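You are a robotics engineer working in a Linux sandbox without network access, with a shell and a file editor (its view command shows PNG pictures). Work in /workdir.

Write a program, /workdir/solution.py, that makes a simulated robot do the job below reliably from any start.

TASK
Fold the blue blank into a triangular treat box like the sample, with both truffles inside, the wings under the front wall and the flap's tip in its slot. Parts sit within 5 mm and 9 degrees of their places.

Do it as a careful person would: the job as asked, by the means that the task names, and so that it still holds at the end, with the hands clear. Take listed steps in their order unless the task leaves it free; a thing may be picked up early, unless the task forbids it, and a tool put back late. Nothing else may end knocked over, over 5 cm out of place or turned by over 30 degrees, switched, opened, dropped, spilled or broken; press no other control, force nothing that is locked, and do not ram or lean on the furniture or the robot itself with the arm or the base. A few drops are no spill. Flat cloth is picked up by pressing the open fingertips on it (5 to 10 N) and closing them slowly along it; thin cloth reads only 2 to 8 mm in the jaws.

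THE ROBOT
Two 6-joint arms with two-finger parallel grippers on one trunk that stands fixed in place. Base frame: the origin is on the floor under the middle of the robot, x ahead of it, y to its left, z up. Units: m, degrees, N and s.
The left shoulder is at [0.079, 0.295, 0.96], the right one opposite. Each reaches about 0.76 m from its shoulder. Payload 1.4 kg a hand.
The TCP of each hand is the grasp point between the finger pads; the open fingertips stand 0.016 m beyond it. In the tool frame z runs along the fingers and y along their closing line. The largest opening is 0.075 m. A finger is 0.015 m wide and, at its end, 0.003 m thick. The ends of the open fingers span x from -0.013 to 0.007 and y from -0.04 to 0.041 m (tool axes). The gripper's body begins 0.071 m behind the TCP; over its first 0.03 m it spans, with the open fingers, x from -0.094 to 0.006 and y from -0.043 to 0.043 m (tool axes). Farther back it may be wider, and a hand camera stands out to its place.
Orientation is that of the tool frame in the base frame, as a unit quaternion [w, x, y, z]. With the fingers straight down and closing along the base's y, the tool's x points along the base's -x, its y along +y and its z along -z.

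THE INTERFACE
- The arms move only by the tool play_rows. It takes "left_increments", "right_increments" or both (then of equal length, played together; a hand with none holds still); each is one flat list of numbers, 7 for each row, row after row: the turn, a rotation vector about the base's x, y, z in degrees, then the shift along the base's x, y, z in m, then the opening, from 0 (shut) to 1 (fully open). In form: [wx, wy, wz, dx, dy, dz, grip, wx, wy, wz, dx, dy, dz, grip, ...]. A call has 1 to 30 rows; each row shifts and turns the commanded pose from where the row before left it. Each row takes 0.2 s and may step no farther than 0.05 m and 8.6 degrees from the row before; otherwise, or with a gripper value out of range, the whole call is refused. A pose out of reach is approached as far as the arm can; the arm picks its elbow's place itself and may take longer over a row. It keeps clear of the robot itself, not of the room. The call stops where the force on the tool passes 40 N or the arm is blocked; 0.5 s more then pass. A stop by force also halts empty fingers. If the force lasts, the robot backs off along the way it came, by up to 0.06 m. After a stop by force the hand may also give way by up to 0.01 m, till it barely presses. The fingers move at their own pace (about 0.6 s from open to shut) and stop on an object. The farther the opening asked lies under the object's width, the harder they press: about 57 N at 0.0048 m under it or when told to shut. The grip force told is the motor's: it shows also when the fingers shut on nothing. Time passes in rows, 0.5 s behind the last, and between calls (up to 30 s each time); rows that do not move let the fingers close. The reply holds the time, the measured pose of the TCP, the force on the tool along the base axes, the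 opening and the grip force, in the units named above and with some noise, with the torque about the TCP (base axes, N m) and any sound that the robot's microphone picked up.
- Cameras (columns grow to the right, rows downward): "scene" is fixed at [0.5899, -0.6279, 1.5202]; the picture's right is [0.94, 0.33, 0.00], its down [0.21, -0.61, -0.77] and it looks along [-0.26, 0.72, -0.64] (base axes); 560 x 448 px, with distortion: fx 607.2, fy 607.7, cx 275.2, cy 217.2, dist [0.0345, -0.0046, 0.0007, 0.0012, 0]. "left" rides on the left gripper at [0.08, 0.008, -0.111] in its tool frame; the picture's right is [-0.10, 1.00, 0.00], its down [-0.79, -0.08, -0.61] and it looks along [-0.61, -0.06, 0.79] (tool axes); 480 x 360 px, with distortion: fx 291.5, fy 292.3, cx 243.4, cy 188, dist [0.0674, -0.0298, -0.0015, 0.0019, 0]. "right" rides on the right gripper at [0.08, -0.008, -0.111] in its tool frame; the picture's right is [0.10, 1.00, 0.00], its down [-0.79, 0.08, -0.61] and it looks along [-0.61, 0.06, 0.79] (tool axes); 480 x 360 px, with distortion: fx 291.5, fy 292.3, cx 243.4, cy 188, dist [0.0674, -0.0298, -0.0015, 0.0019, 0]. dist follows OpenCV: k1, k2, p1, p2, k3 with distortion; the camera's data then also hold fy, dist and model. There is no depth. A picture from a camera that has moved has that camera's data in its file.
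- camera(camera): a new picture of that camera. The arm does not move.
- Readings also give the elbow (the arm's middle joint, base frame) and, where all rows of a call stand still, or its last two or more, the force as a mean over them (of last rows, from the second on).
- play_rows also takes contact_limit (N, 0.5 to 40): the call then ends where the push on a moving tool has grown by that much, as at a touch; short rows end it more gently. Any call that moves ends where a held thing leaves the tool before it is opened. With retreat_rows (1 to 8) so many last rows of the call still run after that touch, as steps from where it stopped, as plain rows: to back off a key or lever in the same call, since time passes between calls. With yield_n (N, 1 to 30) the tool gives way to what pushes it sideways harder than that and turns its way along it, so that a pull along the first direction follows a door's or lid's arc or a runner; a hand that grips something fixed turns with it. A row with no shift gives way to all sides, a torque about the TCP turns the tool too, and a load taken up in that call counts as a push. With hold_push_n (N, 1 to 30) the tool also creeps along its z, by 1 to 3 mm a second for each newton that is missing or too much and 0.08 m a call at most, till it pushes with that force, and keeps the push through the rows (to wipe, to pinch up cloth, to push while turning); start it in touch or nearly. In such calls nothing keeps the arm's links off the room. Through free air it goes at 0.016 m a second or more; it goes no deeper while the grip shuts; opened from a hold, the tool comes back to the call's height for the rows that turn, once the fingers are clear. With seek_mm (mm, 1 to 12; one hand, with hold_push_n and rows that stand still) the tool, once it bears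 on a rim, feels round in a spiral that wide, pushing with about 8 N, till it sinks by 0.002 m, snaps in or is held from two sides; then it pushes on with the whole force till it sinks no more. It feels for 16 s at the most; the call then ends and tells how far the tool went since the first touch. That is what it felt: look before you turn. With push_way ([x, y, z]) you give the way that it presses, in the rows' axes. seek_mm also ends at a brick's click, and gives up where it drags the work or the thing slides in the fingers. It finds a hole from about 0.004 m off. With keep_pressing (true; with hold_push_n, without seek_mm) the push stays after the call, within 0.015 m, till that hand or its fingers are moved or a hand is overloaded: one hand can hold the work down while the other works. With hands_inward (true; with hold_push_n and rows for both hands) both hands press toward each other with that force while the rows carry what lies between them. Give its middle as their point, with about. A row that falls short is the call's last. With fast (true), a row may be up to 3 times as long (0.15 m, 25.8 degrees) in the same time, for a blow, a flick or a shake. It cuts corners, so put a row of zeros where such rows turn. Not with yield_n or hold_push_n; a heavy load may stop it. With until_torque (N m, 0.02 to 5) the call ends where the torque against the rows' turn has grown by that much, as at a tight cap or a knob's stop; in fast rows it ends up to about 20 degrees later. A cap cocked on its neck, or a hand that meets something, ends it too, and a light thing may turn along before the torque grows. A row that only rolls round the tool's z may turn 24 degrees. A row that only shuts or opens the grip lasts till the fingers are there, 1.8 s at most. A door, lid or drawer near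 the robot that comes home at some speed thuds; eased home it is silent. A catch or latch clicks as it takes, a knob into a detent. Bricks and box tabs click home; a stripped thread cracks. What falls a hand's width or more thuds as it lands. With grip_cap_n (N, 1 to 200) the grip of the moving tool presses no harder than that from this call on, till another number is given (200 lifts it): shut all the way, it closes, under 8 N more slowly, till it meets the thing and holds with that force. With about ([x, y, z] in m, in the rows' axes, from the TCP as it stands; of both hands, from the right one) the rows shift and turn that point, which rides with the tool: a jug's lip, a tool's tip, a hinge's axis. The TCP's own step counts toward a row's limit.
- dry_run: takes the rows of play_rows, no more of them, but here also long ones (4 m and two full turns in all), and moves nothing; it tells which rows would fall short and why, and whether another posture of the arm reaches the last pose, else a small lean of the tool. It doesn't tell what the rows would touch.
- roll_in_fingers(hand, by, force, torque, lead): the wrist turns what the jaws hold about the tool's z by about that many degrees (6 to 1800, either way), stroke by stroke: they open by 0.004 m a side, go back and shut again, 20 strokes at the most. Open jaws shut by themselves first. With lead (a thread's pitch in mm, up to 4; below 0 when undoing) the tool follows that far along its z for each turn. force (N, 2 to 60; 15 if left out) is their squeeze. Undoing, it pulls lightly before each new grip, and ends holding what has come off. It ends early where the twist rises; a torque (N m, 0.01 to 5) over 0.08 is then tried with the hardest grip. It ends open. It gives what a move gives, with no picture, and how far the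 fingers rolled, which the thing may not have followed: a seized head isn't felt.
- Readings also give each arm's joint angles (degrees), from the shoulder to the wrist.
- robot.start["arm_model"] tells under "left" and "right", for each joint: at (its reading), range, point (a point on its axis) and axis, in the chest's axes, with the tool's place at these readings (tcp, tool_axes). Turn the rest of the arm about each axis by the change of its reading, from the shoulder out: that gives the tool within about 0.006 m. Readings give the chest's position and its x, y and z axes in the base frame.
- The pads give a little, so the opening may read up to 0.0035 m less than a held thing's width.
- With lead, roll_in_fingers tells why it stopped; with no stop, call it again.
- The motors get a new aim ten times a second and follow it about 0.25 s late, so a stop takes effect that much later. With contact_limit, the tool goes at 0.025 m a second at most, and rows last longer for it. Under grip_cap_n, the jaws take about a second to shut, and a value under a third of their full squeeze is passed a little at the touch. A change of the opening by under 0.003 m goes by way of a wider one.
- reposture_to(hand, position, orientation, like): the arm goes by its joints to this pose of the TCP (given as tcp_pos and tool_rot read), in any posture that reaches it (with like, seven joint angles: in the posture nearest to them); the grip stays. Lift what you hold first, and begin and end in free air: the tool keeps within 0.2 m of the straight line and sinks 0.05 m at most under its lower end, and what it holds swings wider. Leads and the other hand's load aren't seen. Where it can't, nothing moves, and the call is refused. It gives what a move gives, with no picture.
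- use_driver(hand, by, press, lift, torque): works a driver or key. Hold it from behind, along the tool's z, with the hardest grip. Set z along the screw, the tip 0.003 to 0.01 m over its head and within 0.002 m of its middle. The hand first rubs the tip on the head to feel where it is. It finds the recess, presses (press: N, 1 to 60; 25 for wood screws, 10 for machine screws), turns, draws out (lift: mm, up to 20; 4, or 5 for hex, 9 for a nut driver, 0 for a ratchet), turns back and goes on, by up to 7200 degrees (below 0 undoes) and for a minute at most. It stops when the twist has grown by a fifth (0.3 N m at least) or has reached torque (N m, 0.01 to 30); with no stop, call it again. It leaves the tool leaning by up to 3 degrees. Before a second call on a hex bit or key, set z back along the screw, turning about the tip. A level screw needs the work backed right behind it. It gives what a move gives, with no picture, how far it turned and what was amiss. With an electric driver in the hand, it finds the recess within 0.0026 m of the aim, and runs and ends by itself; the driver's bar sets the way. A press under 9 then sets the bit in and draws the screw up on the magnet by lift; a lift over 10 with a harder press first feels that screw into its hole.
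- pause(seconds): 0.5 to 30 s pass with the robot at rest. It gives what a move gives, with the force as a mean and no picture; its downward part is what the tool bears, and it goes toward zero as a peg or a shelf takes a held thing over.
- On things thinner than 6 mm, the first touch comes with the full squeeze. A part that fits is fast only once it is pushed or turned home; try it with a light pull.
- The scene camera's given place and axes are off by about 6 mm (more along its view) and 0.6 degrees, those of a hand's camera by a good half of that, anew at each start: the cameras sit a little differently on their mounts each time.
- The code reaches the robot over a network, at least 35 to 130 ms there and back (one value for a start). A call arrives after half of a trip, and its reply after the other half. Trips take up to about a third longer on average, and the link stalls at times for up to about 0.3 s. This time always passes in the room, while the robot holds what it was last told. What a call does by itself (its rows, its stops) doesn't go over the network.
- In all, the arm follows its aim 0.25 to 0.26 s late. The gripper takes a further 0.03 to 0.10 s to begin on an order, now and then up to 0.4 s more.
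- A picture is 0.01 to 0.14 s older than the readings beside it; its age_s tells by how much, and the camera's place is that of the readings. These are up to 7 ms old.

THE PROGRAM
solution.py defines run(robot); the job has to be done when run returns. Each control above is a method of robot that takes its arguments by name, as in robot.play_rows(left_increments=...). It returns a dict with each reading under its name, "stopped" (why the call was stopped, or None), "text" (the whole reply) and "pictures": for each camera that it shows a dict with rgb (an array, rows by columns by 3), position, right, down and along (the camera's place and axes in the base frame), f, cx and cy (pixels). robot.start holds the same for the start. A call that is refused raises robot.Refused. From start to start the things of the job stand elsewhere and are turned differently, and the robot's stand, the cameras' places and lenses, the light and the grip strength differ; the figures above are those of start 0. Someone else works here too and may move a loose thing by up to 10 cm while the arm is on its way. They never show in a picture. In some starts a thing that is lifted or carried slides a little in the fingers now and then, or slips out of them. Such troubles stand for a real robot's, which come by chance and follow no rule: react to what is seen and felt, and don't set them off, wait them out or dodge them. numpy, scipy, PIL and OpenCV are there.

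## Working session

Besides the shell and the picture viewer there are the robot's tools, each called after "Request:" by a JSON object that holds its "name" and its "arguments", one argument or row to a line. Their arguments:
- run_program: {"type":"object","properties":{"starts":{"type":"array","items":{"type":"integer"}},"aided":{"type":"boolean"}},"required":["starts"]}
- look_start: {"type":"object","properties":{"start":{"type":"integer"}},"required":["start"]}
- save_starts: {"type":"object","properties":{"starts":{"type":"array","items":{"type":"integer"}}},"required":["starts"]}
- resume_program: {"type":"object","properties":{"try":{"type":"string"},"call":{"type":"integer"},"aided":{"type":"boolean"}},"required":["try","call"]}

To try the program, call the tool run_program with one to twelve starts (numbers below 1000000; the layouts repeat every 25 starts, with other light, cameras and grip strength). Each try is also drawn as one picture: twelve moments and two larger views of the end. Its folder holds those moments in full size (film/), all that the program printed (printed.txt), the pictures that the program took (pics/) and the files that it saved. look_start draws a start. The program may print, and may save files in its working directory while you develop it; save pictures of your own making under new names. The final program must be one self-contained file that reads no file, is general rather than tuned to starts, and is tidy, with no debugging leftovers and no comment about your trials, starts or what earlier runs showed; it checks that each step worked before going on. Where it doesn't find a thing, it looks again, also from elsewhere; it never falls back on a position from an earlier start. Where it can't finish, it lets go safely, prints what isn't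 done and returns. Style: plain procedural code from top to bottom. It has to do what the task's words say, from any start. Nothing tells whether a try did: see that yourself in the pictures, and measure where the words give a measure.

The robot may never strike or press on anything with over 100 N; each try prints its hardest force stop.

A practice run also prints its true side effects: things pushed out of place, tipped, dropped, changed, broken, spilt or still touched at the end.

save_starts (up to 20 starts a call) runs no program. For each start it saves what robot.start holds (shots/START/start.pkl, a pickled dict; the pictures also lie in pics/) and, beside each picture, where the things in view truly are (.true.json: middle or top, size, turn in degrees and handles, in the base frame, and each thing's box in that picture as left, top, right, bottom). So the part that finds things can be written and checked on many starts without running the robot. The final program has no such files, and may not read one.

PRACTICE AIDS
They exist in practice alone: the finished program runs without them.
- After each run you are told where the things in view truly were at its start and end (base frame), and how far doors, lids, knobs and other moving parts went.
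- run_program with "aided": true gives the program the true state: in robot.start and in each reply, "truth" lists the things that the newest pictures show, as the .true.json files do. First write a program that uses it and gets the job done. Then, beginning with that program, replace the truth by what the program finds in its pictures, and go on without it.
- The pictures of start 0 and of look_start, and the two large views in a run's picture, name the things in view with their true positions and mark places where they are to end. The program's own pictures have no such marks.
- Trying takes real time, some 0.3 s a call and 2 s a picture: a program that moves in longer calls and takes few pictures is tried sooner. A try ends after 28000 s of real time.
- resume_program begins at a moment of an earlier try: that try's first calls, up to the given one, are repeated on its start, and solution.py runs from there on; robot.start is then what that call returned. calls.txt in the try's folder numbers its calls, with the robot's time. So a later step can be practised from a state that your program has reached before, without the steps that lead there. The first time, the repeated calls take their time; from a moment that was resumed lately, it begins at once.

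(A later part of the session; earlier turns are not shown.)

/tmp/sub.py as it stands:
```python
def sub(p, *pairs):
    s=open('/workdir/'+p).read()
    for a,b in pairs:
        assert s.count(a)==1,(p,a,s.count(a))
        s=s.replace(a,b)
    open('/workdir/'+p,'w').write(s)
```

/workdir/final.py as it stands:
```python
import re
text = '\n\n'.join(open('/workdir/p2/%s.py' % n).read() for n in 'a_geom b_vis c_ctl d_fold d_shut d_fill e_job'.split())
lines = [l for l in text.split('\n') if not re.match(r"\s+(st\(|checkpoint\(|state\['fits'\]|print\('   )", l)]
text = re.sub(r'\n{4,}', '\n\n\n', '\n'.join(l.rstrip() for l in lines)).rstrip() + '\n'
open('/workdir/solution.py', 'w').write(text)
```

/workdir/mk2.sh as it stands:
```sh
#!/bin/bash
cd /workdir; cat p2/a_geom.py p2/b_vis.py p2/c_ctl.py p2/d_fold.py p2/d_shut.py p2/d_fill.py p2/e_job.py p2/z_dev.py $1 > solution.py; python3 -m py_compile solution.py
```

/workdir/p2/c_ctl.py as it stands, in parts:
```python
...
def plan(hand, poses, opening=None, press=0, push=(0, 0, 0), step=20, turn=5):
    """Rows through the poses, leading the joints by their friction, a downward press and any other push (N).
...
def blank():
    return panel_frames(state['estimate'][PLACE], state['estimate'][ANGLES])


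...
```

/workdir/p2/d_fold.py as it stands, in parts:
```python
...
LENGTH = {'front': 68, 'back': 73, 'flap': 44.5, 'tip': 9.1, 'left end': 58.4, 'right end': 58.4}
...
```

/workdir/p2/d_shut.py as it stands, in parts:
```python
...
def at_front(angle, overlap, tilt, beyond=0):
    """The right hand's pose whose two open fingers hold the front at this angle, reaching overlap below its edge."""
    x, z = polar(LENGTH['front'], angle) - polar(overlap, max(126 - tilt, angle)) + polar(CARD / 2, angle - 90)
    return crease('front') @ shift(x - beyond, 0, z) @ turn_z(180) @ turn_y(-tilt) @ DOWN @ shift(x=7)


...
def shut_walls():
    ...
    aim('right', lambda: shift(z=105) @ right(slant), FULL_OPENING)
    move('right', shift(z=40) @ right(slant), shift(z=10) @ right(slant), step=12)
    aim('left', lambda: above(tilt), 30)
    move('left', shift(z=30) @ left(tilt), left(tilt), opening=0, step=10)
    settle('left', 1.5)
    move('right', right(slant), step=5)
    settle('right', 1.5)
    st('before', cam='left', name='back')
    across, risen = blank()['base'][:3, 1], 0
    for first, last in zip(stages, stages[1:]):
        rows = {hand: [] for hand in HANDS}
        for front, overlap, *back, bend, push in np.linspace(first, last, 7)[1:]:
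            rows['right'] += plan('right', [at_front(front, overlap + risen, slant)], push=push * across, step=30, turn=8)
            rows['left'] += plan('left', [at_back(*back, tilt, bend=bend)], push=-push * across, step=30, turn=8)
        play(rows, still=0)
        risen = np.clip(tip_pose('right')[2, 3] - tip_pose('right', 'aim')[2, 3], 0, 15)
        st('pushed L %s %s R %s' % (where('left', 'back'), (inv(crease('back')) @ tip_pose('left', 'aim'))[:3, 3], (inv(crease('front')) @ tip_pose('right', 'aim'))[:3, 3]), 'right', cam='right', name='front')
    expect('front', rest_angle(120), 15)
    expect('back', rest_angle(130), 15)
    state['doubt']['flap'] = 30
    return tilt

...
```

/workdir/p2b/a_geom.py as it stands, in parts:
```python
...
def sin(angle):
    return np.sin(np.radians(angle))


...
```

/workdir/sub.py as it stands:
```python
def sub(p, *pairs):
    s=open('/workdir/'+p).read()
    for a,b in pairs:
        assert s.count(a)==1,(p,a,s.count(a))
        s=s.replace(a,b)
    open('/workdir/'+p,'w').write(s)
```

```bash
cd /workdir; cat $(ls -d runs/*_start234 | tail -1)/log.txt | cut -c1-220; python3 final.py; cp solution.py final_v5.py; awk 'length>125' solution.py | wc -l; grep -c "DEV\|checkpoint\|truth" solution.py; diff final_v4.py final_v5.py
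```

```text
tilt 20 L off [ 1.   0.9 -0.1 -0.1 -0.6  0.2] R off [ 0.4 -1.3  0.7  0.2  0.2 -0.1]
  pushed L [ 7.  -2.5 93.1] R aim [62.6 -0.  17.7] 2 w 74.7 f 0.0 F [-0.9 -0.9 -4.5] tip [55.9  6.4 21. ] T 477 10 -32 t2 front=29 back=90 flap=1 tip=98 Rend=91 Lend=92 Rwing=83 Lwing=69
  pushed L [ 2.7 -0.6 50.2] R aim [56.2 -0.  23.2] 4 w 74.7 f 0.1 F [-0.8 -2.2 -4.6] tip [49.2  5.1 25.8] T 480 13 -32 t2 front=34 back=106
  pushed L [-6.  -0.1 49.9] R aim [40.9 -0.  33.4] 6 w 74.7 f 0.1 F [-2.2 -2.3 -2.3] tip [30.4  7.5 42.7] T 485 16 -31 front=50 back=120
  pushed L [-5.1 -6.2 55.6] R aim [20.9 -0.  24.4] 8 w 74.7 f 0.0 F [-9.2 -9.6  4.3] tip [34.1  9.8 20.5] T 496 23 -34 t10 front=36
  pushed L [-13.5  -5.5  48.7] R aim [-1.2 -0.  35.8] 10 w 74.7 f 0.1 F [-3.7 -3.6  1.3] tip [-8.1  5.8 47.2] T 483 4 -33 front=100 Lwing=74
  pushed L [-23.4  -2.2  44. ] R aim [-9.  -0.  21.4] 12 w 74.7 f 1.2 F [-8.6 -8.5  5.9] tip [-22.1   6.7  35.6] T 479 -1 -33 front=120 flap=-3 Rwing=89
  spread 14 w 58.0 f 0.0 F [7.5 2.9 0.7] tip [-38.1  -5.   59.6] T 481 1 -31 flap=26
  flap 16 w 34.0 f 0.0 F [9.  0.5 2.6] tip [-34.8  -7.3  50. ] T 482 3 -33 front=118 flap=85 Rwing=88
  home 18 w 30.8 f 0.0 F [6.8 1.7 1.7] tip [-29.2  -9.3  47.7] T 485 3 -35 flap=104
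   !! 19 heard: click
  home 20 w 26.7 f 1.1 F [3.6 2.5 4. ] tip [-28.8  -6.5  43.4] T 484 3 -36 front=119 flap=118
  home 22 w 24.6 f 9.6 F [0.2 2.6 4.8] tip [-28.5  -6.6  43.2] T 483 3 -36 flap=120
The box is shut with both truffles inside.
0
0
1223,1224c1223,1224
< def sweep_back(deepest=108):
<     """The right hand pins the base while the left bends the raised back over with its shut fingers."""
---
> def sweep_back(deepest=103):
>     """The right hand pins the base while the left bends the raised back over, until the tip nears the right hand."""
1226c1226
<         return blank()['base'] @ shift(0, -20, 0.5) @ turn_z(90) @ turn_y(-43) @ DOWN
---
>         return blank()['base'] @ shift(0, -23, 0.5) @ turn_z(90) @ turn_y(-43) @ DOWN
1266c1266,1267
<     the blank. If the flap is bent, the front goes in ahead of it."""
---
>     the blank. The left hand is low before the push grows, or it would roll the box over.
>     If the flap is bent, the front goes in ahead of it."""
1270,1272c1271,1273
<         stages = [(front, overlap, back, 96, 8, 0, 0), (max(front, 38), overlap, 86, 96, 12, 6, 0),
<                   (max(front, 50), overlap, 95, 70, 50, 0, 0.4), (72, 27, 102, 45, 60, 0, 0.9),
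<                   (100, 27, 110, PROP, 60, 0, 1.5)]
---
>         stages = [(front, overlap, back, 96, 8, 0, 0), (max(front, 31), overlap, 86, 96, 12, 6, 0),
>                   (max(front, 40), overlap, 92, 56, 56, 0, 0.2), (max(front, 57), max(overlap, 16), 96, 46, 60, 0, 0.5),
>                   (74, 27, 102, 42, 60, 0, 0.9), (100, 27, 110, PROP, 60, 0, 1.5)]
1681c1682
<         slope = slope_of('back', 'flap') + 91.5
---
>         slope = slope_of('back', 'flap') + 94
1683c1684
<         inspect_tip(93)
---
>         inspect_tip(94)
1780c1781
<     insist('bending the tip', lambda: abs(state['tip as set'] - 92.5) - 4, work_on_tip, 10, 3)
---
>     insist('bending the tip', lambda: abs(state['tip as set'] - 94) - 4, work_on_tip, 10, 3)
```

```bash
cd /workdir && python3 - <<'E'
from sub import sub
old="""            rows['right'] += plan('right', [at_front(front, overlap + risen, slant)], push=push * across, step=30, turn=8)
"""
new="""            edge = LENGTH['front'] * sin(front)
            height = max(edge - overlap - risen, height + 0.7 if 40 < front < 80 else 0)  # sinking, it would jam the front
            rows['right'] += plan('right', [at_front(front, edge - height, slant)], push=push * across, step=30, turn=8)
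"""
for f in ('p2/d_shut.py','e42.py'):
    sub(f,(old,new),("across, risen = blank()['base'][:3, 1], 0","across, risen, height = blank()['base'][:3, 1], 0, 0"))
E
./mk2.sh e42.py
```

```text
(no output)
```

Request:
{"name": "resume_program", "arguments": {
  "try": "115_start234",
  "call": 545,
  "aided": true
}}

```text
start 234: the program ran to its end; ended at 1022 s after 25 calls; force stops 0; side effects: none; picture: runs/122_start234/film.png
truly, at the start (base frame, m): blue box blank middle [0.522, 0.007, 0.751], turned 32.0 degrees; gold truffle middle [0.514, -0.209, 0.764], turned -79.0 degrees; gold truffle middle [0.53, -0.276, 0.764], turned -43.0 degrees; finished sample box middle [0.545, 0.324, 0.782], turned -102.0 degrees; blue box blank tip middle [0.44, 0.139, 0.751], turned to 0.0 degrees (shut 90.0, open 0.0); blue box blank flap middle [0.457, 0.113, 0.751], turned to 0.0 degrees (shut 120.0, open 0.0); ruler middle [0.52, -0.63, 0.751], turned -10.0 degrees
truly, at the end (base frame, m): blue box blank middle [0.481, 0.01, 0.751], turned -35.0 degrees; gold truffle middle [0.479, 0.018, 0.761], turned -115.0 degrees; gold truffle middle [0.492, -0.004, 0.761], turned 91.0 degrees; blue box blank flap middle [0.475, 0.002, 0.798], turned to 120.8 degrees (shut 120.0, open 0.0); blue box blank front middle [0.471, -0.004, 0.78], turned to 120.4 degrees (shut 120.0, open 0.0); blue box blank tip middle [0.47, -0.005, 0.773], turned to 97.4 degrees (shut 90.0, open 0.0); blue box blank back middle [0.49, 0.024, 0.782], turned to 120.5 degrees (shut 120.0, open 0.0); blue box blank right wing middle [0.503, -0.027, 0.778], turned to 89.5 degrees (shut 90.0, open 0.0); blue box blank left end middle [0.441, 0.039, 0.77], turned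 to 91.9 degrees (shut 90.0, open 0.0); blue box blank right end middle [0.522, -0.018, 0.77], turned to 90.8 degrees (shut 90.0, open 0.0); truffle dish middle [0.519, -0.238, 0.754], turned -79.0 degrees; finished sample box middle [0.545, 0.324, 0.782], turned -102.0 degrees; base of the mint box middle [0.773, 0.043, 0.774], turned to -0.0 degrees (shut 0.0, open 19.0); right side of the mint box middle [0.777, 0.008, 0.766], turned to 0.0 degrees (shut 0.0, open 19.0); front of the mint box middle [0.796, 0.021, 0.78], turned to -0.0 degrees (shut 0.0, open 19.0); right back gusset of the mint box middle [0.793, -0.002, 0.75], turned to -0.1 degrees (shut 0.0, open 90.0)
truly, parts that move: blue box blank tip turns from 90 (shut) to 0 (open) degrees: 0 at the start, 0 to 97.6 on the way, 97.4 at the end; blue box blank flap turns from 120 (shut) to 0 (open) degrees: 0 at the start, -1.3 to 120.8 on the way, 120.8 at the end; blue box blank front turns from 120 (shut) to 0 (open) degrees: 20.9 at the start, 20.9 to 120.5 on the way, 120.4 at the end; blue box blank back turns from 120 (shut) to 0 (open) degrees: 52.2 at the start, 52.2 to 120.6 on the way, 120.5 at the end; blue box blank left wing turns from 90 (shut) to 0 (open) degrees: 69.2 at the start, 69.2 to 69.2 on the way, 69.2 at the end; blue box blank right wing turns from 90 (shut) to 0 (open) degrees: 82.6 at the start, 82.6 to 89.7 on the way, 89.5 at the end; blue box blank left end turns from 90 (shut) to 0 (open) degrees: 92.4 at the start, 91.8 to 92.4 on the way, 91.9 at the end; blue box blank right end turns from 90 (shut) to 0 (open) degrees: 90.8 at the start, 90.8 to 90.8 on the way, 90.8 at the end
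The box is shut with both truffles inside.
```

```bash
cd /workdir; cat $(ls -d runs/*_start234 | tail -1)/log.txt | cut -c1-220; python3 final.py; cp solution.py final_v5.py; awk 'length>125' solution.py | wc -l; grep -c "DEV\|checkpoint\|truth" solution.py
```

```text
tilt 20 L off [ 1.   0.9 -0.1 -0.1 -0.6  0.2] R off [ 0.4 -1.3  0.7  0.2  0.2 -0.1]
  pushed L [ 6.9 -1.1 92.6] R aim [62.6 -0.  17.7] 2 w 74.7 f 0.0 F [-0.9 -0.9 -4.4] tip [55.7  7.  21.2] T 475 11 -33 t2 front=29 back=91 flap=2 tip=98 Rend=91 Lend=92 Rwing=83 Lwing=69
  pushed L [ 2.4 -0.3 49.7] R aim [56.1 -0.  23. ] 4 w 74.7 f 0.1 F [-0.7 -2.2 -4.4] tip [49.6  5.6 25.7] T 477 15 -32 t2 front=33 back=107
  pushed L [-5.5  0.5 48.3] R aim [40.9 -0.  33.3] 6 w 74.7 f 0.4 F [-2.4 -2.4 -2.6] tip [32.8  5.8 40.3] T 479 19 -32 front=48 back=120
  pushed L [-9.1 -4.7 47.9] R aim [22.3 -0.  37.7] 8 w 74.7 f 0.2 F [-5.5 -4.9  1.9] tip [ 8.9  8.3 48.8] T 483 15 -32 front=72
  pushed L [-16.6  -3.2  45. ] R aim [ 0.7 -0.  24.9] 10 w 74.7 f 0.1 F [-5.1 -5.   0.9] tip [-10.1   7.1  33.8] T 477 9 -33 front=101
  pushed L [-20.7  -3.7  41.7] R aim [-10.2  -0.   23.5] 12 w 74.7 f 0.2 F [-8.5 -7.7  4.6] tip [-24.2   8.7  37.6] T 474 3 -34 front=120 Rwing=90
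  spread 14 w 58.7 f 0.0 F [8.3 2.4 0.4] tip [-38.1  -5.7  58.6] T 476 4 -33 flap=28
  flap 16 w 37.5 f 0.0 F [6.8 2.  1.4] tip [-31.   -8.6  47.5] T 479 6 -35 front=118 flap=95 Rwing=88
  home 18 w 30.4 f 0.0 F [8.9 0.7 0.9] tip [-25.7  -7.8  46.2] T 482 10 -35 flap=107
   !! 19 heard: click
  home 20 w 26.0 f 0.2 F [3.1 2.3 4.5] tip [-25.6  -6.1  43.3] T 480 9 -35 front=119 flap=120
  home 22 w 24.4 f 9.0 F [1.7 2.7 5.5] tip [-25.3  -6.4  43.2] T 480 9 -35 flap=121 Rwing=90
The box is shut with both truffles inside.
0
0
```

Request:
{"name": "run_program", "arguments": {
  "starts": [250,251,252,253,254,255,256,257,258,259],
  "aided": false
}}

```text
start 250: the program ran to its end; ended at 867 s after 467 calls; force stops 1, the hardest at 40 N; side effects: none; picture: runs/123_start250/film.png
truly, at the start (base frame, m): blue box blank middle [0.469, 0.188, 0.751], turned 14.0 degrees; gold truffle middle [0.432, 0.003, 0.764], turned -72.0 degrees; gold truffle middle [0.45, -0.052, 0.764], turned -72.0 degrees; blue box blank left end middle [0.402, 0.172, 0.751], turned to 0.0 degrees (shut 90.0, open 0.0); blue box blank left wing middle [0.396, 0.143, 0.751], turned to 0.0 degrees (shut 90.0, open 0.0); blue box blank back middle [0.451, 0.257, 0.751], turned to 0.0 degrees (shut 120.0, open 0.0); truffle dish middle [0.441, -0.025, 0.754], turned -72.0 degrees; blue box blank flap middle [0.438, 0.309, 0.751], turned to 0.0 degrees (shut 120.0, open 0.0); blue box blank front middle [0.486, 0.121, 0.751], turned to 0.0 degrees (shut 120.0, open 0.0); blue box blank tip middle [0.431, 0.339, 0.751], turned to 0.0 degrees (shut 90.0, open 0.0); blue box blank right end middle [0.536, 0.206, 0.751], turned to 0.0 degrees (shut 90.0, open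 0.0); blue box blank right wing middle [0.555, 0.183, 0.751], turned to 0.0 degrees (shut 90.0, open 0.0); base of the mint box middle [0.673, 0.243, 0.774], turned to -0.0 degrees (shut 0.0, open 19.0); right side of the mint box middle [0.677, 0.208, 0.766], turned to 0.0 degrees (shut 0.0, open 19.0); front of the mint box middle [0.696, 0.221, 0.78], turned to -0.0 degrees (shut 0.0, open 19.0); ruler middle [0.42, -0.43, 0.751], turned -10.0 degrees
truly, at the end (base frame, m): blue box blank middle [0.454, 0.168, 0.751], turned -20.0 degrees; ruler middle [0.42, -0.43, 0.751], turned -10.0 degrees; blue box blank left end middle [0.407, 0.186, 0.77], turned to 90.7 degrees (shut 90.0, open 0.0); blue box blank back middle [0.459, 0.183, 0.782], turned to 120.5 degrees (shut 120.0, open 0.0); blue box blank flap middle [0.45, 0.159, 0.798], turned to 120.8 degrees (shut 120.0, open 0.0); kitchen scale tare button middle [0.604, -0.465, 0.769], slid to -0.0 (shut 0.0, open 0.002); blue box blank front middle [0.447, 0.151, 0.78], turned to 120.4 degrees (shut 120.0, open 0.0); blue box blank right end middle [0.501, 0.151, 0.77], turned to 88.9 degrees (shut 90.0, open 0.0); kitchen scale middle [0.69, -0.41, 0.759], turned -90.0 degrees; taped front base flap of the blue box middle [0.699, 0.311, 0.77], turned to 0.1 degrees (shut 90.0, open 0.0); back base flap of the blue box middle [0.699, 0.344, 0.754], turned to -0.1 degrees (shut 90.0, open 0.0); right base tab of the blue box middle [0.725, 0.305, 0.774], turned to 90.0 degrees (shut 90.0, open 0.0); truffle dish middle [0.441, -0.032, 0.754], turned -73.0 degrees; strip of glue dots on the roll middle [0.702, -0.19, 0.763], turned to -0.0 degrees (shut 45.0, open -60.0)
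truly, parts that move: blue box blank left end turns from 90 (shut) to 0 (open) degrees: 0 at the start, 0 to 165.8 on the way, 90.7 at the end; blue box blank left wing turns from 90 (shut) to 0 (open) degrees: 0 at the start, -2 to 156.5 on the way, 89.5 at the end; blue box blank back turns from 120 (shut) to 0 (open) degrees: 0 at the start, 0 to 120.6 on the way, 120.5 at the end; blue box blank flap turns from 120 (shut) to 0 (open) degrees: 0 at the start, -0.2 to 120.8 on the way, 120.8 at the end; blue box blank front turns from 120 (shut) to 0 (open) degrees: 0 at the start, 0 to 120.5 on the way, 120.4 at the end; blue box blank tip turns from 90 (shut) to 0 (open) degrees: 0 at the start, 0 to 172 on the way, 95.7 at the end; blue box blank right end turns from 90 (shut) to 0 (open) degrees: 0 at the start, 0 to 166.7 on the way, 88.9 at the end; blue box blank right wing turns from 90 (shut) to 0 (open) degrees: 0 at the start, -5.7 to 147.9 on the way, 90.4 at the end
folding the ends: the arm was stopped in row 7 (left hand): the force on the tool passed its limit at 40 N (the readings are from after the stop); the commanded pose is now the measured one
putting the truffles in: the truffle is not where it was
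The box is shut with both truffles inside.

start 251: the program ran to its end; ended at 460 s after 209 calls; force stops 0; side effects: wedge front is still touched; picture: runs/123_start251/film.png
truly, at the start (base frame, m): blue box blank middle [0.524, 0.085, 0.751], turned 20.0 degrees; gold truffle middle [0.521, -0.147, 0.764], turned -111.0 degrees; gold truffle middle [0.518, -0.2, 0.764], turned 156.0 degrees; blue box blank left end middle [0.459, 0.062, 0.751], turned to 0.0 degrees (shut 90.0, open 0.0); blue box blank left wing middle [0.456, 0.033, 0.751], turned to 0.0 degrees (shut 90.0, open 0.0); blue box blank flap middle [0.482, 0.202, 0.751], turned to 0.0 degrees (shut 120.0, open 0.0); blue box blank tip middle [0.472, 0.232, 0.751], turned to 0.0 degrees (shut 90.0, open 0.0); blue box blank back middle [0.5, 0.152, 0.751], turned to 0.0 degrees (shut 120.0, open 0.0); blue box blank front middle [0.547, 0.02, 0.751], turned to 0.0 degrees (shut 120.0, open 0.0); blue box blank right end middle [0.589, 0.109, 0.751], turned to 0.0 degrees (shut 90.0, open 0.0); ruler middle [0.52, -0.58, 0.751], turned -10.0 degrees; blue box blank right wing middle [0.611, 0.088, 0.751], turned to 0.0 degrees (shut 90.0, open 0.0); truffle dish middle [0.511, -0.174, 0.754], turned -111.0 degrees; finished sample box middle [0.576, 0.419, 0.782], turned -93.0 degrees
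truly, at the end (base frame, m): gold truffle middle [0.521, -0.147, 0.764], turned -111.0 degrees; gold truffle middle [0.518, -0.2, 0.764], turned 156.0 degrees; ruler middle [0.52, -0.58, 0.751], turned -10.0 degrees; truffle dish middle [0.511, -0.174, 0.754], turned -111.0 degrees
truly, parts that move: blue box blank left end turns from 90 (shut) to 0 (open) degrees: 0 at the start, 0 to 20.6 on the way, 20.6 at the end; blue box blank left wing turns from 90 (shut) to 0 (open) degrees: 0 at the start, -0.2 to 0.5 on the way, -0.2 at the end; blue box blank flap turns from 120 (shut) to 0 (open) degrees: 0 at the start, 0 to 0 on the way, 0 at the end; blue box blank tip turns from 90 (shut) to 0 (open) degrees: 0 at the start, 0 to 0 on the way, -0 at the end; blue box blank back turns from 120 (shut) to 0 (open) degrees: 0 at the start, -0.3 to 1 on the way, -0.3 at the end; blue box blank front turns from 120 (shut) to 0 (open) degrees: 0 at the start, 0 to 1.3 on the way, 1.1 at the end; blue box blank right end turns from 90 (shut) to 0 (open) degrees: 0 at the start, 0 to 24.7 on the way, 24.7 at the end; blue box blank right wing turns from 90 (shut) to 0 (open) degrees: 0 at the start, -0.8 to 1.4 on the way, -0.8 at the end
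folding the ends: the arm was stopped in row 7 (left hand): the held thing left the tool; the commanded pose is now the measured one
folding the ends: the blank is not to be seen
The box is not finished; 0 of 2 truffles are inside. Stopped while folding the ends: the blank is not to be seen.

start 252: the program ran to its end; ended at 869 s after 471 calls; force stops 1, the hardest at 40 N; side effects: none; picture: runs/123_start252/film.png
truly, at the start (base frame, m): blue box blank middle [0.497, 0.161, 0.751], turned -24.0 degrees; gold truffle middle [0.423, -0.058, 0.764], turned -75.0 degrees; gold truffle middle [0.436, -0.099, 0.764], turned -81.0 degrees; ruler middle [0.42, -0.48, 0.751], turned -10.0 degrees; finished sample box middle [0.509, 0.51, 0.782], turned -70.0 degrees; kitchen scale tare button middle [0.604, -0.515, 0.769], slid to -0.0 (shut 0.0, open 0.002); blue box blank left end middle [0.434, 0.189, 0.751], turned to 0.0 degrees (shut 90.0, open 0.0); blue box blank left wing middle [0.411, 0.17, 0.751], turned to 0.0 degrees (shut 90.0, open 0.0); blue box blank tip middle [0.561, 0.303, 0.751], turned to 0.0 degrees (shut 90.0, open 0.0); blue box blank flap middle [0.548, 0.274, 0.751], turned to 0.0 degrees (shut 120.0, open 0.0); long blue card offcut middle [0.611, 0.471, 0.75], its own corners [[0.585, 0.523, 0.75], [0.61, 0.432, 0.75], [0.636, 0.456, 0.75], [0.636, 0.456, 0.75]], 100% lying open
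truly, at the end (base frame, m): blue box blank middle [0.471, 0.154, 0.751], turned -21.0 degrees; ruler middle [0.42, -0.48, 0.751], turned -10.0 degrees; finished sample box middle [0.509, 0.51, 0.782], turned -70.0 degrees; blue box blank left end middle [0.425, 0.172, 0.77], turned to 91.4 degrees (shut 90.0, open 0.0); blue box blank back middle [0.477, 0.17, 0.782], turned to 120.5 degrees (shut 120.0, open 0.0); blue box blank flap middle [0.467, 0.145, 0.798], turned to 119.8 degrees (shut 120.0, open 0.0); blue box blank front middle [0.465, 0.137, 0.78], turned to 119.8 degrees (shut 120.0, open 0.0); long blue card offcut middle [0.611, 0.471, 0.75], its own corners [[0.585, 0.523, 0.75], [0.61, 0.432, 0.75], [0.636, 0.456, 0.75], [0.636, 0.456, 0.75]], 100% lying open; kitchen scale tare button middle [0.604, -0.515, 0.769], slid to -0.0 (shut 0.0, open 0.002); blue box blank right end middle [0.517, 0.137, 0.77], turned to 91.8 degrees (shut 90.0, open 0.0); kitchen scale middle [0.69, -0.46, 0.759], turned -90.0 degrees; truffle dish middle [0.431, -0.071, 0.754], turned -81.0 degrees; floral paper triangle middle [0.708, 0.441, 0.75], its own corners [[0.671, 0.455, 0.75], [0.709, 0.401, 0.75], [0.709, 0.401, 0.75], [0.745, 0.467, 0.75]], 100% lying open; back base flap of the blue box middle [0.699, 0.294, 0.754], turned to -0.1 degrees (shut 90.0, open 0.0); taped front base flap of the blue box middle [0.699, 0.261, 0.77], turned to 0.1 degrees (shut 90.0, open 0.0); left base tab of the blue box middle [0.725, 0.3, 0.767], turned to 90.2 degrees (shut 90.0, open 0.0)
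truly, parts that move: kitchen scale tare button slides from 0 (shut) to 2 (open) mm: -0 at the start, -0 to -0 on the way, -0 at the end; blue box blank left end turns from 90 (shut) to 0 (open) degrees: 0 at the start, 0 to 165.9 on the way, 91.4 at the end; blue box blank left wing turns from 90 (shut) to 0 (open) degrees: 0 at the start, -2.1 to 157 on the way, 88.1 at the end; blue box blank tip turns from 90 (shut) to 0 (open) degrees: 0 at the start, 0 to 172 on the way, 93.8 at the end; blue box blank flap turns from 120 (shut) to 0 (open) degrees: 0 at the start, -0.2 to 119.8 on the way, 119.8 at the end; strip of glue dots on the roll turns from 45 (shut) to -60 (open) degrees: -0 at the start, -0 to -0 on the way, -0 at the end; blue box blank back turns from 120 (shut) to 0 (open) degrees: 0 at the start, 0 to 120.6 on the way, 120.5 at the end; blue box blank right end turns from 90 (shut) to 0 (open) degrees: 0 at the start, 0 to 166.6 on the way, 91.8 at the end
folding the ends: the arm was stopped in row 15 (left hand): the force on the tool passed its limit at 40 N (the readings are from after the stop); the commanded pose is now the measured one
The box is shut with both truffles inside.

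start 253: the program ran to its end; ended at 823 s after 461 calls; force stops 1, the hardest at 40 N; side effects: none; picture: runs/123_start253/film.png
truly, at the start (base frame, m): blue box blank middle [0.49, 0.089, 0.751], turned 5.0 degrees; gold truffle middle [0.424, -0.15, 0.764], turned -84.0 degrees; gold truffle middle [0.43, -0.208, 0.764], turned -84.0 degrees; truffle dish middle [0.427, -0.179, 0.754], turned -84.0 degrees; finished sample box middle [0.481, 0.365, 0.782], turned -120.0 degrees; blue box blank left wing middle [0.411, 0.055, 0.751], turned to 0.0 degrees (shut 90.0, open 0.0); blue box blank front middle [0.496, 0.02, 0.751], turned to 0.0 degrees (shut 120.0, open 0.0); blue box blank left end middle [0.421, 0.083, 0.751], turned to 0.0 degrees (shut 90.0, open 0.0); blue box blank tip middle [0.476, 0.244, 0.751], turned to 0.0 degrees (shut 90.0, open 0.0); blue box blank flap middle [0.479, 0.213, 0.751], turned to 0.0 degrees (shut 120.0, open 0.0); blue box blank right wing middle [0.575, 0.07, 0.751], turned to 0.0 degrees (shut 90.0, open 0.0); blue box blank right end middle [0.559, 0.095, 0.751], turned to 0.0 degrees (shut 90.0, open 0.0); long blue card offcut middle [0.611, 0.371, 0.75], its own corners [[0.585, 0.423, 0.75], [0.61, 0.332, 0.75], [0.636, 0.356, 0.75], [0.636, 0.356, 0.75]], 100% lying open; blue box blank back middle [0.484, 0.16, 0.751], turned to 0.0 degrees (shut 120.0, open 0.0); right side of the mint box middle [0.677, 0.058, 0.766], turned to 0.0 degrees (shut 0.0, open 19.0)
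truly, at the end (base frame, m): blue box blank middle [0.474, 0.075, 0.751], turned -28.0 degrees; finished sample box middle [0.481, 0.365, 0.782], turned -120.0 degrees; ruler middle [0.42, -0.58, 0.751], turned -10.0 degrees; truffle dish middle [0.427, -0.179, 0.754], turned -84.0 degrees; blue box blank left end middle [0.431, 0.098, 0.77], turned to 90.6 degrees (shut 90.0, open 0.0); blue box blank left wing middle [0.432, 0.078, 0.778], turned to 88.2 degrees (shut 90.0, open 0.0); blue box blank back middle [0.482, 0.089, 0.782], turned to 120.6 degrees (shut 120.0, open 0.0); blue box blank flap middle [0.469, 0.065, 0.799], turned to 117.3 degrees (shut 120.0, open 0.0); kitchen scale tare button middle [0.604, -0.615, 0.769], slid to -0.0 (shut 0.0, open 0.002); blue box blank front middle [0.466, 0.059, 0.78], turned to 119.3 degrees (shut 120.0, open 0.0); blue box blank right end middle [0.518, 0.052, 0.77], turned to 92.6 degrees (shut 90.0, open 0.0); kitchen scale middle [0.69, -0.56, 0.759], turned -90.0 degrees
truly, parts that move: blue box blank left wing turns from 90 (shut) to 0 (open) degrees: 0 at the start, -7.6 to 155.9 on the way, 88.2 at the end; blue box blank front turns from 120 (shut) to 0 (open) degrees: 0 at the start, 0 to 120.4 on the way, 119.3 at the end; blue box blank left end turns from 90 (shut) to 0 (open) degrees: 0 at the start, 0 to 167.3 on the way, 90.6 at the end; blue box blank tip turns from 90 (shut) to 0 (open) degrees: 0 at the start, 0 to 172 on the way, 93.2 at the end; blue box blank flap turns from 120 (shut) to 0 (open) degrees: 0 at the start, -2.5 to 117.3 on the way, 117.3 at the end; blue box blank right wing turns from 90 (shut) to 0 (open) degrees: 0 at the start, -4.1 to 155.6 on the way, 87.3 at the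 end; blue box blank right end turns from 90 (shut) to 0 (open) degrees: 0 at the start, 0 to 166.4 on the way, 92.6 at the end; blue box blank back turns from 120 (shut) to 0 (open) degrees: 0 at the start, 0 to 120.6 on the way, 120.6 at the end
folding the ends: the arm was stopped in row 1 (left hand): the force on the tool passed its limit at 40 N (the readings are from after the stop); the commanded pose is now the measured one
The box is shut with both truffles inside.

start 254: the program ran to its end; ended at 867 s after 481 calls; force stops 0; side effects: none; picture: runs/123_start254/film.png
truly, at the start (base frame, m): blue box blank middle [0.534, 0.086, 0.751], turned 8.0 degrees; gold truffle middle [0.479, -0.157, 0.764], turned 42.0 degrees; gold truffle middle [0.48, -0.214, 0.764], turned -42.0 degrees; truffle dish middle [0.468, -0.172, 0.754], turned -85.0 degrees; blue box blank left wing middle [0.456, 0.048, 0.751], turned to 0.0 degrees (shut 90.0, open 0.0); blue box blank front middle [0.544, 0.018, 0.751], turned to 0.0 degrees (shut 120.0, open 0.0); blue box blank left end middle [0.465, 0.077, 0.751], turned to 0.0 degrees (shut 90.0, open 0.0); finished sample box middle [0.583, 0.406, 0.782], turned -86.0 degrees; blue box blank tip middle [0.512, 0.24, 0.751], turned to 0.0 degrees (shut 90.0, open 0.0); blue box blank flap middle [0.516, 0.209, 0.751], turned to 0.0 degrees (shut 120.0, open 0.0); blue box blank right wing middle [0.619, 0.072, 0.751], turned to 0.0 degrees (shut 90.0, open 0.0); blue box blank right end middle [0.603, 0.096, 0.751], turned to 0.0 degrees (shut 90.0, open 0.0); blue box blank back middle [0.524, 0.157, 0.751], turned to 0.0 degrees (shut 120.0, open 0.0); long blue card offcut middle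 [0.661, 0.371, 0.75], its own corners [[0.635, 0.423, 0.75], [0.66, 0.332, 0.75], [0.686, 0.356, 0.75], [0.686, 0.356, 0.75]], 100% lying open
truly, at the end (base frame, m): blue box blank middle [0.488, 0.09, 0.751], turned -27.0 degrees; ruler middle [0.47, -0.58, 0.751], turned -10.0 degrees; finished sample box middle [0.583, 0.406, 0.782], turned -86.0 degrees; truffle dish middle [0.468, -0.172, 0.754], turned -85.0 degrees; blue box blank left end middle [0.444, 0.113, 0.77], turned to 92.7 degrees (shut 90.0, open 0.0); blue box blank back middle [0.495, 0.105, 0.782], turned to 120.5 degrees (shut 120.0, open 0.0); long blue card offcut middle [0.661, 0.371, 0.75], its own corners [[0.635, 0.423, 0.75], [0.66, 0.332, 0.75], [0.686, 0.356, 0.75], [0.686, 0.356, 0.75]], 100% lying open; blue box blank flap middle [0.483, 0.082, 0.798], turned to 120.8 degrees (shut 120.0, open 0.0); blue box blank front middle [0.48, 0.074, 0.78], turned to 120.4 degrees (shut 120.0, open 0.0); kitchen scale tare button middle [0.654, -0.615, 0.769], slid to -0.0 (shut 0.0, open 0.002); blue box blank right end middle [0.532, 0.068, 0.77], turned to 92.1 degrees (shut 90.0, open 0.0)
truly, parts that move: blue box blank left wing turns from 90 (shut) to 0 (open) degrees: 0 at the start, -8.4 to 155.2 on the way, 88.4 at the end; blue box blank front turns from 120 (shut) to 0 (open) degrees: 0 at the start, 0 to 120.4 on the way, 120.4 at the end; blue box blank left end turns from 90 (shut) to 0 (open) degrees: 0 at the start, 0 to 167.3 on the way, 92.7 at the end; blue box blank tip turns from 90 (shut) to 0 (open) degrees: 0 at the start, 0 to 172 on the way, 96.4 at the end; blue box blank flap turns from 120 (shut) to 0 (open) degrees: 0 at the start, -0.4 to 120.8 on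 the way, 120.8 at the end; blue box blank right wing turns from 90 (shut) to 0 (open) degrees: 0 at the start, -5 to 155.1 on the way, 88.7 at the end; blue box blank right end turns from 90 (shut) to 0 (open) degrees: 0 at the start, 0 to 166.6 on the way, 92.1 at the end; blue box blank back turns from 120 (shut) to 0 (open) degrees: 0 at the start, 0 to 120.6 on the way, 120.5 at the end
The box is shut with both truffles inside.

start 255: the program ran to its end; ended at 863 s after 474 calls; force stops 1, the hardest at 40 N; side effects: none; picture: runs/123_start255/film.png
truly, at the start (base frame, m): blue box blank middle [0.482, 0.144, 0.751], turned 26.0 degrees; gold truffle middle [0.488, -0.099, 0.764], turned -72.0 degrees; gold truffle middle [0.505, -0.145, 0.764], turned 37.0 degrees; ruler middle [0.47, -0.53, 0.751], turned -10.0 degrees; blue box blank tip middle [0.414, 0.283, 0.751], turned to 0.0 degrees (shut 90.0, open 0.0); finished sample box middle [0.533, 0.46, 0.782], turned -71.0 degrees; blue box blank flap middle [0.427, 0.255, 0.751], turned to 0.0 degrees (shut 120.0, open 0.0); blue box blank back middle [0.451, 0.208, 0.751], turned to 0.0 degrees (shut 120.0, open 0.0); blue box blank left end middle [0.42, 0.114, 0.751], turned to 0.0 degrees (shut 90.0, open 0.0); truffle dish middle [0.497, -0.127, 0.754], turned -72.0 degrees
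truly, at the end (base frame, m): blue box blank middle [0.475, 0.136, 0.751], turned -19.0 degrees; finished sample box middle [0.533, 0.46, 0.782], turned -71.0 degrees; ruler middle [0.47, -0.53, 0.751], turned -10.0 degrees; blue box blank left end middle [0.429, 0.152, 0.77], turned to 92.9 degrees (shut 90.0, open 0.0); blue box blank back middle [0.48, 0.151, 0.782], turned to 120.6 degrees (shut 120.0, open 0.0); blue box blank flap middle [0.472, 0.126, 0.798], turned to 120.7 degrees (shut 120.0, open 0.0); blue box blank front middle [0.469, 0.119, 0.78], turned to 120.3 degrees (shut 120.0, open 0.0); long blue card offcut middle [0.661, 0.421, 0.75], its own corners [[0.635, 0.473, 0.75], [0.66, 0.382, 0.75], [0.686, 0.406, 0.75], [0.686, 0.406, 0.75]], 100% lying open; blue box blank right end middle [0.523, 0.12, 0.77], turned to 89.1 degrees (shut 90.0, open 0.0); truffle dish middle [0.497, -0.127, 0.754], turned -72.0 degrees; kitchen scale tare button middle [0.654, -0.565, 0.769], slid to -0.0 (shut 0.0, open 0.002)
truly, parts that move: blue box blank tip turns from 90 (shut) to 0 (open) degrees: 0 at the start, 0 to 172 on the way, 92.6 at the end; blue box blank flap turns from 120 (shut) to 0 (open) degrees: 0 at the start, 0 to 120.7 on the way, 120.7 at the end; blue box blank back turns from 120 (shut) to 0 (open) degrees: 0 at the start, 0 to 120.7 on the way, 120.6 at the end; blue box blank left end turns from 90 (shut) to 0 (open) degrees: 0 at the start, 0 to 166.1 on the way, 92.9 at the end; strip of glue dots on the roll turns from 45 (shut) to -60 (open) degrees: -0 at the start, -0 to -0 on the way, -0 at the end; kitchen scale tare button slides from 0 (shut) to 2 (open) mm: -0 at the start, -0 to -0 on the way, -0 at the end; blue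 box blank right end turns from 90 (shut) to 0 (open) degrees: 0 at the start, 0 to 165.8 on the way, 89.1 at the end; blue box blank right wing turns from 90 (shut) to 0 (open) degrees: 0 at the start, -2.2 to 152.9 on the way, 90.1 at the end
folding the ends: the arm was stopped in row 12 (left hand): the force on the tool passed its limit at 40 N (the readings are from after the stop); the commanded pose is now the measured one
The box is shut with both truffles inside.

start 256: the program ran to its end; ended at 808 s after 452 calls; force stops 0; side effects: none; picture: runs/123_start256/film.png
truly, at the start (base frame, m): blue box blank middle [0.539, 0.097, 0.751], turned -16.0 degrees; gold truffle middle [0.489, -0.094, 0.764], turned -87.0 degrees; gold truffle middle [0.492, -0.152, 0.764], turned -87.0 degrees; truffle dish middle [0.49, -0.123, 0.754], turned -87.0 degrees; finished sample box middle [0.562, 0.46, 0.782], turned -88.0 degrees; blue box blank front middle [0.52, 0.031, 0.751], turned to 0.0 degrees (shut 120.0, open 0.0); blue box blank left wing middle [0.452, 0.094, 0.751], turned to 0.0 degrees (shut 90.0, open 0.0); blue box blank left end middle [0.472, 0.116, 0.751], turned to 0.0 degrees (shut 90.0, open 0.0); ruler middle [0.47, -0.53, 0.751], turned -10.0 degrees; blue box blank right wing middle [0.611, 0.05, 0.751], turned to 0.0 degrees (shut 90.0, open 0.0); blue box blank tip middle [0.58, 0.247, 0.751], turned to 0.0 degrees (shut 90.0, open 0.0); blue box blank right end middle [0.606, 0.079, 0.751], turned to 0.0 degrees (shut 90.0, open 0.0); blue box blank flap middle [0.572, 0.217, 0.751], turned to 0.0 degrees (shut 120.0, open 0.0); long blue card offcut middle [0.661, 0.421, 0.75], its own corners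 [[0.635, 0.473, 0.75], [0.66, 0.382, 0.75], [0.686, 0.406, 0.75], [0.686, 0.406, 0.75]], 100% lying open
truly, at the end (base frame, m): blue box blank middle [0.495, 0.095, 0.751], turned -29.0 degrees; ruler middle [0.47, -0.53, 0.751], turned -10.0 degrees; finished sample box middle [0.562, 0.46, 0.782], turned -88.0 degrees; blue box blank left end middle [0.452, 0.119, 0.77], turned to 93.3 degrees (shut 90.0, open 0.0); long blue card offcut middle [0.661, 0.421, 0.75], its own corners [[0.635, 0.473, 0.75], [0.66, 0.382, 0.75], [0.686, 0.406, 0.75], [0.686, 0.406, 0.75]], 100% lying open; blue box blank back middle [0.503, 0.109, 0.782], turned to 120.5 degrees (shut 120.0, open 0.0); truffle dish middle [0.49, -0.123, 0.754], turned -87.0 degrees; blue box blank flap middle [0.49, 0.086, 0.798], turned to 120.8 degrees (shut 120.0, open 0.0); blue box blank front middle [0.486, 0.079, 0.78], turned to 120.4 degrees (shut 120.0, open 0.0); kitchen scale tare button middle [0.654, -0.565, 0.769], slid to -0.0 (shut 0.0, open 0.002); blue box blank right end middle [0.538, 0.071, 0.77], turned to 91.2 degrees (shut 90.0, open 0.0)
truly, parts that move: blue box blank front turns from 120 (shut) to 0 (open) degrees: 0 at the start, 0 to 120.4 on the way, 120.4 at the end; blue box blank left wing turns from 90 (shut) to 0 (open) degrees: 0 at the start, -2.1 to 155.5 on the way, 88.1 at the end; blue box blank left end turns from 90 (shut) to 0 (open) degrees: 0 at the start, 0 to 165.9 on the way, 93.3 at the end; blue box blank right wing turns from 90 (shut) to 0 (open) degrees: 0 at the start, -4.3 to 151.1 on the way, 89.3 at the end; blue box blank tip turns from 90 (shut) to 0 (open) degrees: 0 at the start, 0 to 172 on the way, 97.3 at the end; blue box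 blank right end turns from 90 (shut) to 0 (open) degrees: 0 at the start, 0 to 166.4 on the way, 91.2 at the end; blue box blank flap turns from 120 (shut) to 0 (open) degrees: 0 at the start, -0.9 to 120.8 on the way, 120.8 at the end; strip of glue dots on the roll turns from 45 (shut) to -60 (open) degrees: -0 at the start, -0 to -0 on the way, -0 at the end
The box is shut with both truffles inside.

start 257: the program ran to its end; ended at 849 s after 449 calls; force stops 0; side effects: none; picture: runs/123_start257/film.png
truly, at the start (base frame, m): blue box blank middle [0.49, 0.087, 0.751], turned 3.0 degrees; gold truffle middle [0.416, -0.135, 0.764], turned 67.0 degrees; gold truffle middle [0.408, -0.181, 0.764], turned -84.0 degrees; ruler middle [0.42, -0.58, 0.751], turned -10.0 degrees; finished sample box middle [0.511, 0.417, 0.782], turned -90.0 degrees; kitchen scale tare button middle [0.604, -0.615, 0.769], slid to -0.0 (shut 0.0, open 0.002); blue box blank tip middle [0.483, 0.243, 0.751], turned to 0.0 degrees (shut 90.0, open 0.0); blue box blank flap middle [0.485, 0.211, 0.751], turned to 0.0 degrees (shut 120.0, open 0.0); long blue card offcut middle [0.611, 0.371, 0.75], its own corners [[0.585, 0.423, 0.75], [0.61, 0.332, 0.75], [0.636, 0.356, 0.75], [0.636, 0.356, 0.75]], 100% lying open; blue box blank back middle [0.487, 0.158, 0.751], turned to 0.0 degrees (shut 120.0, open 0.0); kitchen scale middle [0.69, -0.56, 0.759], turned -90.0 degrees; blue box blank left end middle [0.421, 0.084, 0.751], turned to 0.0 degrees (shut 90.0, open 0.0)
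truly, at the end (base frame, m): blue box blank middle [0.461, 0.086, 0.751], turned -25.0 degrees; finished sample box middle [0.511, 0.417, 0.782], turned -90.0 degrees; ruler middle [0.42, -0.58, 0.751], turned -10.0 degrees; truffle dish middle [0.405, -0.152, 0.754], turned -84.0 degrees; blue box blank left end middle [0.416, 0.108, 0.77], turned to 91.2 degrees (shut 90.0, open 0.0); blue box blank back middle [0.468, 0.101, 0.782], turned to 120.5 degrees (shut 120.0, open 0.0); blue box blank flap middle [0.456, 0.077, 0.798], turned to 120.8 degrees (shut 120.0, open 0.0); kitchen scale tare button middle [0.604, -0.615, 0.769], slid to -0.0 (shut 0.0, open 0.002); blue box blank front middle [0.453, 0.07, 0.78], turned to 120.4 degrees (shut 120.0, open 0.0); strip of glue dots on the roll middle [0.702, -0.34, 0.763], turned to -0.0 degrees (shut 45.0, open -60.0); blue box blank right end middle [0.506, 0.065, 0.77], turned to 90.6 degrees (shut 90.0, open 0.0); kitchen scale middle [0.69, -0.56, 0.759], turned -90.0 degrees
truly, parts that move: kitchen scale tare button slides from 0 (shut) to 2 (open) mm: -0 at the start, -0 to -0 on the way, -0 at the end; blue box blank tip turns from 90 (shut) to 0 (open) degrees: 0 at the start, 0 to 172 on the way, 95.4 at the end; blue box blank flap turns from 120 (shut) to 0 (open) degrees: 0 at the start, -0.1 to 120.8 on the way, 120.8 at the end; blue box blank back turns from 120 (shut) to 0 (open) degrees: 0 at the start, 0 to 120.6 on the way, 120.5 at the end; blue box blank left end turns from 90 (shut) to 0 (open) degrees: 0 at the start, 0 to 166.6 on the way, 91.2 at the end; strip of glue dots on the roll turns from 45 (shut) to -60 (open) degrees: -0 at the start, -0 to -0 on the way, -0 at the end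; blue box blank front turns from 120 (shut) to 0 (open) degrees: 0 at the start, 0 to 120.4 on the way, 120.4 at the end; blue box blank right end turns from 90 (shut) to 0 (open) degrees: 0 at the start, 0 to 166.3 on the way, 90.6 at the end
The box is shut with both truffles inside.

start 258: the program ran to its end; ended at 914 s after 512 calls; force stops 0; side effects: none; picture: runs/123_start258/film.png
truly, at the start (base frame, m): blue box blank middle [0.545, 0.135, 0.751], turned 24.0 degrees; gold truffle middle [0.463, -0.103, 0.764], turned -109.0 degrees; gold truffle middle [0.444, -0.158, 0.764], turned -109.0 degrees; finished sample box middle [0.493, 0.429, 0.782], turned -57.0 degrees; ruler middle [0.47, -0.53, 0.751], turned -10.0 degrees; blue box blank tip middle [0.483, 0.278, 0.751], turned to 0.0 degrees (shut 90.0, open 0.0); blue box blank flap middle [0.495, 0.249, 0.751], turned to 0.0 degrees (shut 120.0, open 0.0); blue box blank back middle [0.517, 0.2, 0.751], turned to 0.0 degrees (shut 120.0, open 0.0); truffle dish middle [0.454, -0.13, 0.754], turned -109.0 degrees; long blue card offcut middle [0.661, 0.421, 0.75], its own corners [[0.635, 0.473, 0.75], [0.66, 0.382, 0.75], [0.686, 0.406, 0.75], [0.686, 0.406, 0.75]], 100% lying open
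truly, at the end (base frame, m): blue box blank middle [0.497, 0.145, 0.751], turned -20.0 degrees; finished sample box middle [0.493, 0.429, 0.782], turned -57.0 degrees; ruler middle [0.47, -0.53, 0.751], turned -10.0 degrees; blue box blank left end middle [0.45, 0.162, 0.77], turned to 91.5 degrees (shut 90.0, open 0.0); blue box blank back middle [0.502, 0.16, 0.782], turned to 120.5 degrees (shut 120.0, open 0.0); blue box blank flap middle [0.494, 0.135, 0.798], turned to 120.8 degrees (shut 120.0, open 0.0); blue box blank front middle [0.491, 0.128, 0.78], turned to 120.4 degrees (shut 120.0, open 0.0); long blue card offcut middle [0.661, 0.421, 0.75], its own corners [[0.635, 0.473, 0.75], [0.66, 0.382, 0.75], [0.686, 0.406, 0.75], [0.686, 0.406, 0.75]], 100% lying open; blue box blank right end middle [0.544, 0.128, 0.77], turned to 90.3 degrees (shut 90.0, open 0.0); truffle dish middle [0.454, -0.13, 0.754], turned -109.0 degrees; kitchen scale tare button middle [0.654, -0.565, 0.769], slid to -0.0 (shut 0.0, open 0.002); floral paper triangle middle [0.758, 0.391, 0.75], its own corners [[0.721, 0.405, 0.75], [0.759, 0.351, 0.75], [0.759, 0.351, 0.75], [0.795, 0.417, 0.75]], 100% lying open
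truly, parts that move: blue box blank tip turns from 90 (shut) to 0 (open) degrees: 0 at the start, 0 to 172 on the way, 96.1 at the end; blue box blank flap turns from 120 (shut) to 0 (open) degrees: 0 at the start, -0.1 to 121 on the way, 120.8 at the end; blue box blank back turns from 120 (shut) to 0 (open) degrees: 0 at the start, 0 to 120.6 on the way, 120.5 at the end; strip of glue dots on the roll turns from 45 (shut) to -60 (open) degrees: -0 at the start, -0 to -0 on the way, -0 at the end; blue box blank left wing turns from 90 (shut) to 0 (open) degrees: 0 at the start, -3.2 to 155.6 on the way, 89.1 at the end; kitchen scale tare button slides from 0 (shut) to 2 (open) mm: -0 at the start, -0 to -0 on the way, -0 at the end; blue box blank left end turns from 90 (shut) to 0 (open) degrees: 0 at the start, 0 to 166.1 on the way, 91.5 at the end; blue box blank right end turns from 90 (shut) to 0 (open) degrees: 0 at the start, 0 to 167.5 on the way, 90.3 at the end
putting the truffles in: the arm was stopped in row 10 (right hand): the held thing left the tool; the commanded pose is now the measured one
The box is shut with both truffles inside.

start 259: the program ran to its end; ended at 960 s after 531 calls; force stops 0; side effects: none; picture: runs/123_start259/film.png
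truly, at the start (base frame, m): blue box blank middle [0.522, 0.007, 0.751], turned 32.0 degrees; gold truffle middle [0.514, -0.209, 0.764], turned -79.0 degrees; gold truffle middle [0.53, -0.276, 0.764], turned -43.0 degrees; finished sample box middle [0.545, 0.324, 0.782], turned -102.0 degrees; ruler middle [0.52, -0.63, 0.751], turned -10.0 degrees; blue box blank tip middle [0.44, 0.139, 0.751], turned to 0.0 degrees (shut 90.0, open 0.0); blue box blank flap middle [0.457, 0.113, 0.751], turned to 0.0 degrees (shut 120.0, open 0.0)
truly, at the end (base frame, m): blue box blank middle [0.473, 0.006, 0.751], turned -24.0 degrees; finished sample box middle [0.545, 0.324, 0.782], turned -102.0 degrees; truffle dish middle [0.52, -0.238, 0.754], turned -79.0 degrees; ruler middle [0.52, -0.63, 0.751], turned -10.0 degrees; blue box blank left end middle [0.428, 0.026, 0.77], turned to 91.6 degrees (shut 90.0, open 0.0); blue box blank front middle [0.465, -0.01, 0.78], turned to 120.4 degrees (shut 120.0, open 0.0); blue box blank flap middle [0.468, -0.003, 0.798], turned to 120.8 degrees (shut 120.0, open 0.0); blue box blank back middle [0.479, 0.021, 0.782], turned to 120.5 degrees (shut 120.0, open 0.0)
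truly, parts that move: blue box blank tip turns from 90 (shut) to 0 (open) degrees: 0 at the start, 0 to 172 on the way, 95.8 at the end; blue box blank flap turns from 120 (shut) to 0 (open) degrees: 0 at the start, -0.1 to 120.8 on the way, 120.8 at the end; blue box blank left wing turns from 90 (shut) to 0 (open) degrees: 0 at the start, -6.2 to 153.1 on the way, 89 at the end; blue box blank front turns from 120 (shut) to 0 (open) degrees: 0 at the start, 0 to 120.4 on the way, 120.4 at the end; blue box blank left end turns from 90 (shut) to 0 (open) degrees: 0 at the start, 0 to 166.8 on the way, 91.6 at the end; blue box blank right wing turns from 90 (shut) to 0 (open) degrees: 0 at the start, -7 to 154.2 on the way, 89.1 at the end; blue box blank right end turns from 90 (shut) to 0 (open) degrees: 0 at the start, 0 to 167.1 on the way, 91.3 at the end; blue box blank back turns from 120 (shut) to 0 (open) degrees: 0 at the start, 0 to 120.6 on the way, 120.5 at the end
raising the front: the blank's next place is out of reach
The box is shut with both truffles inside.
```

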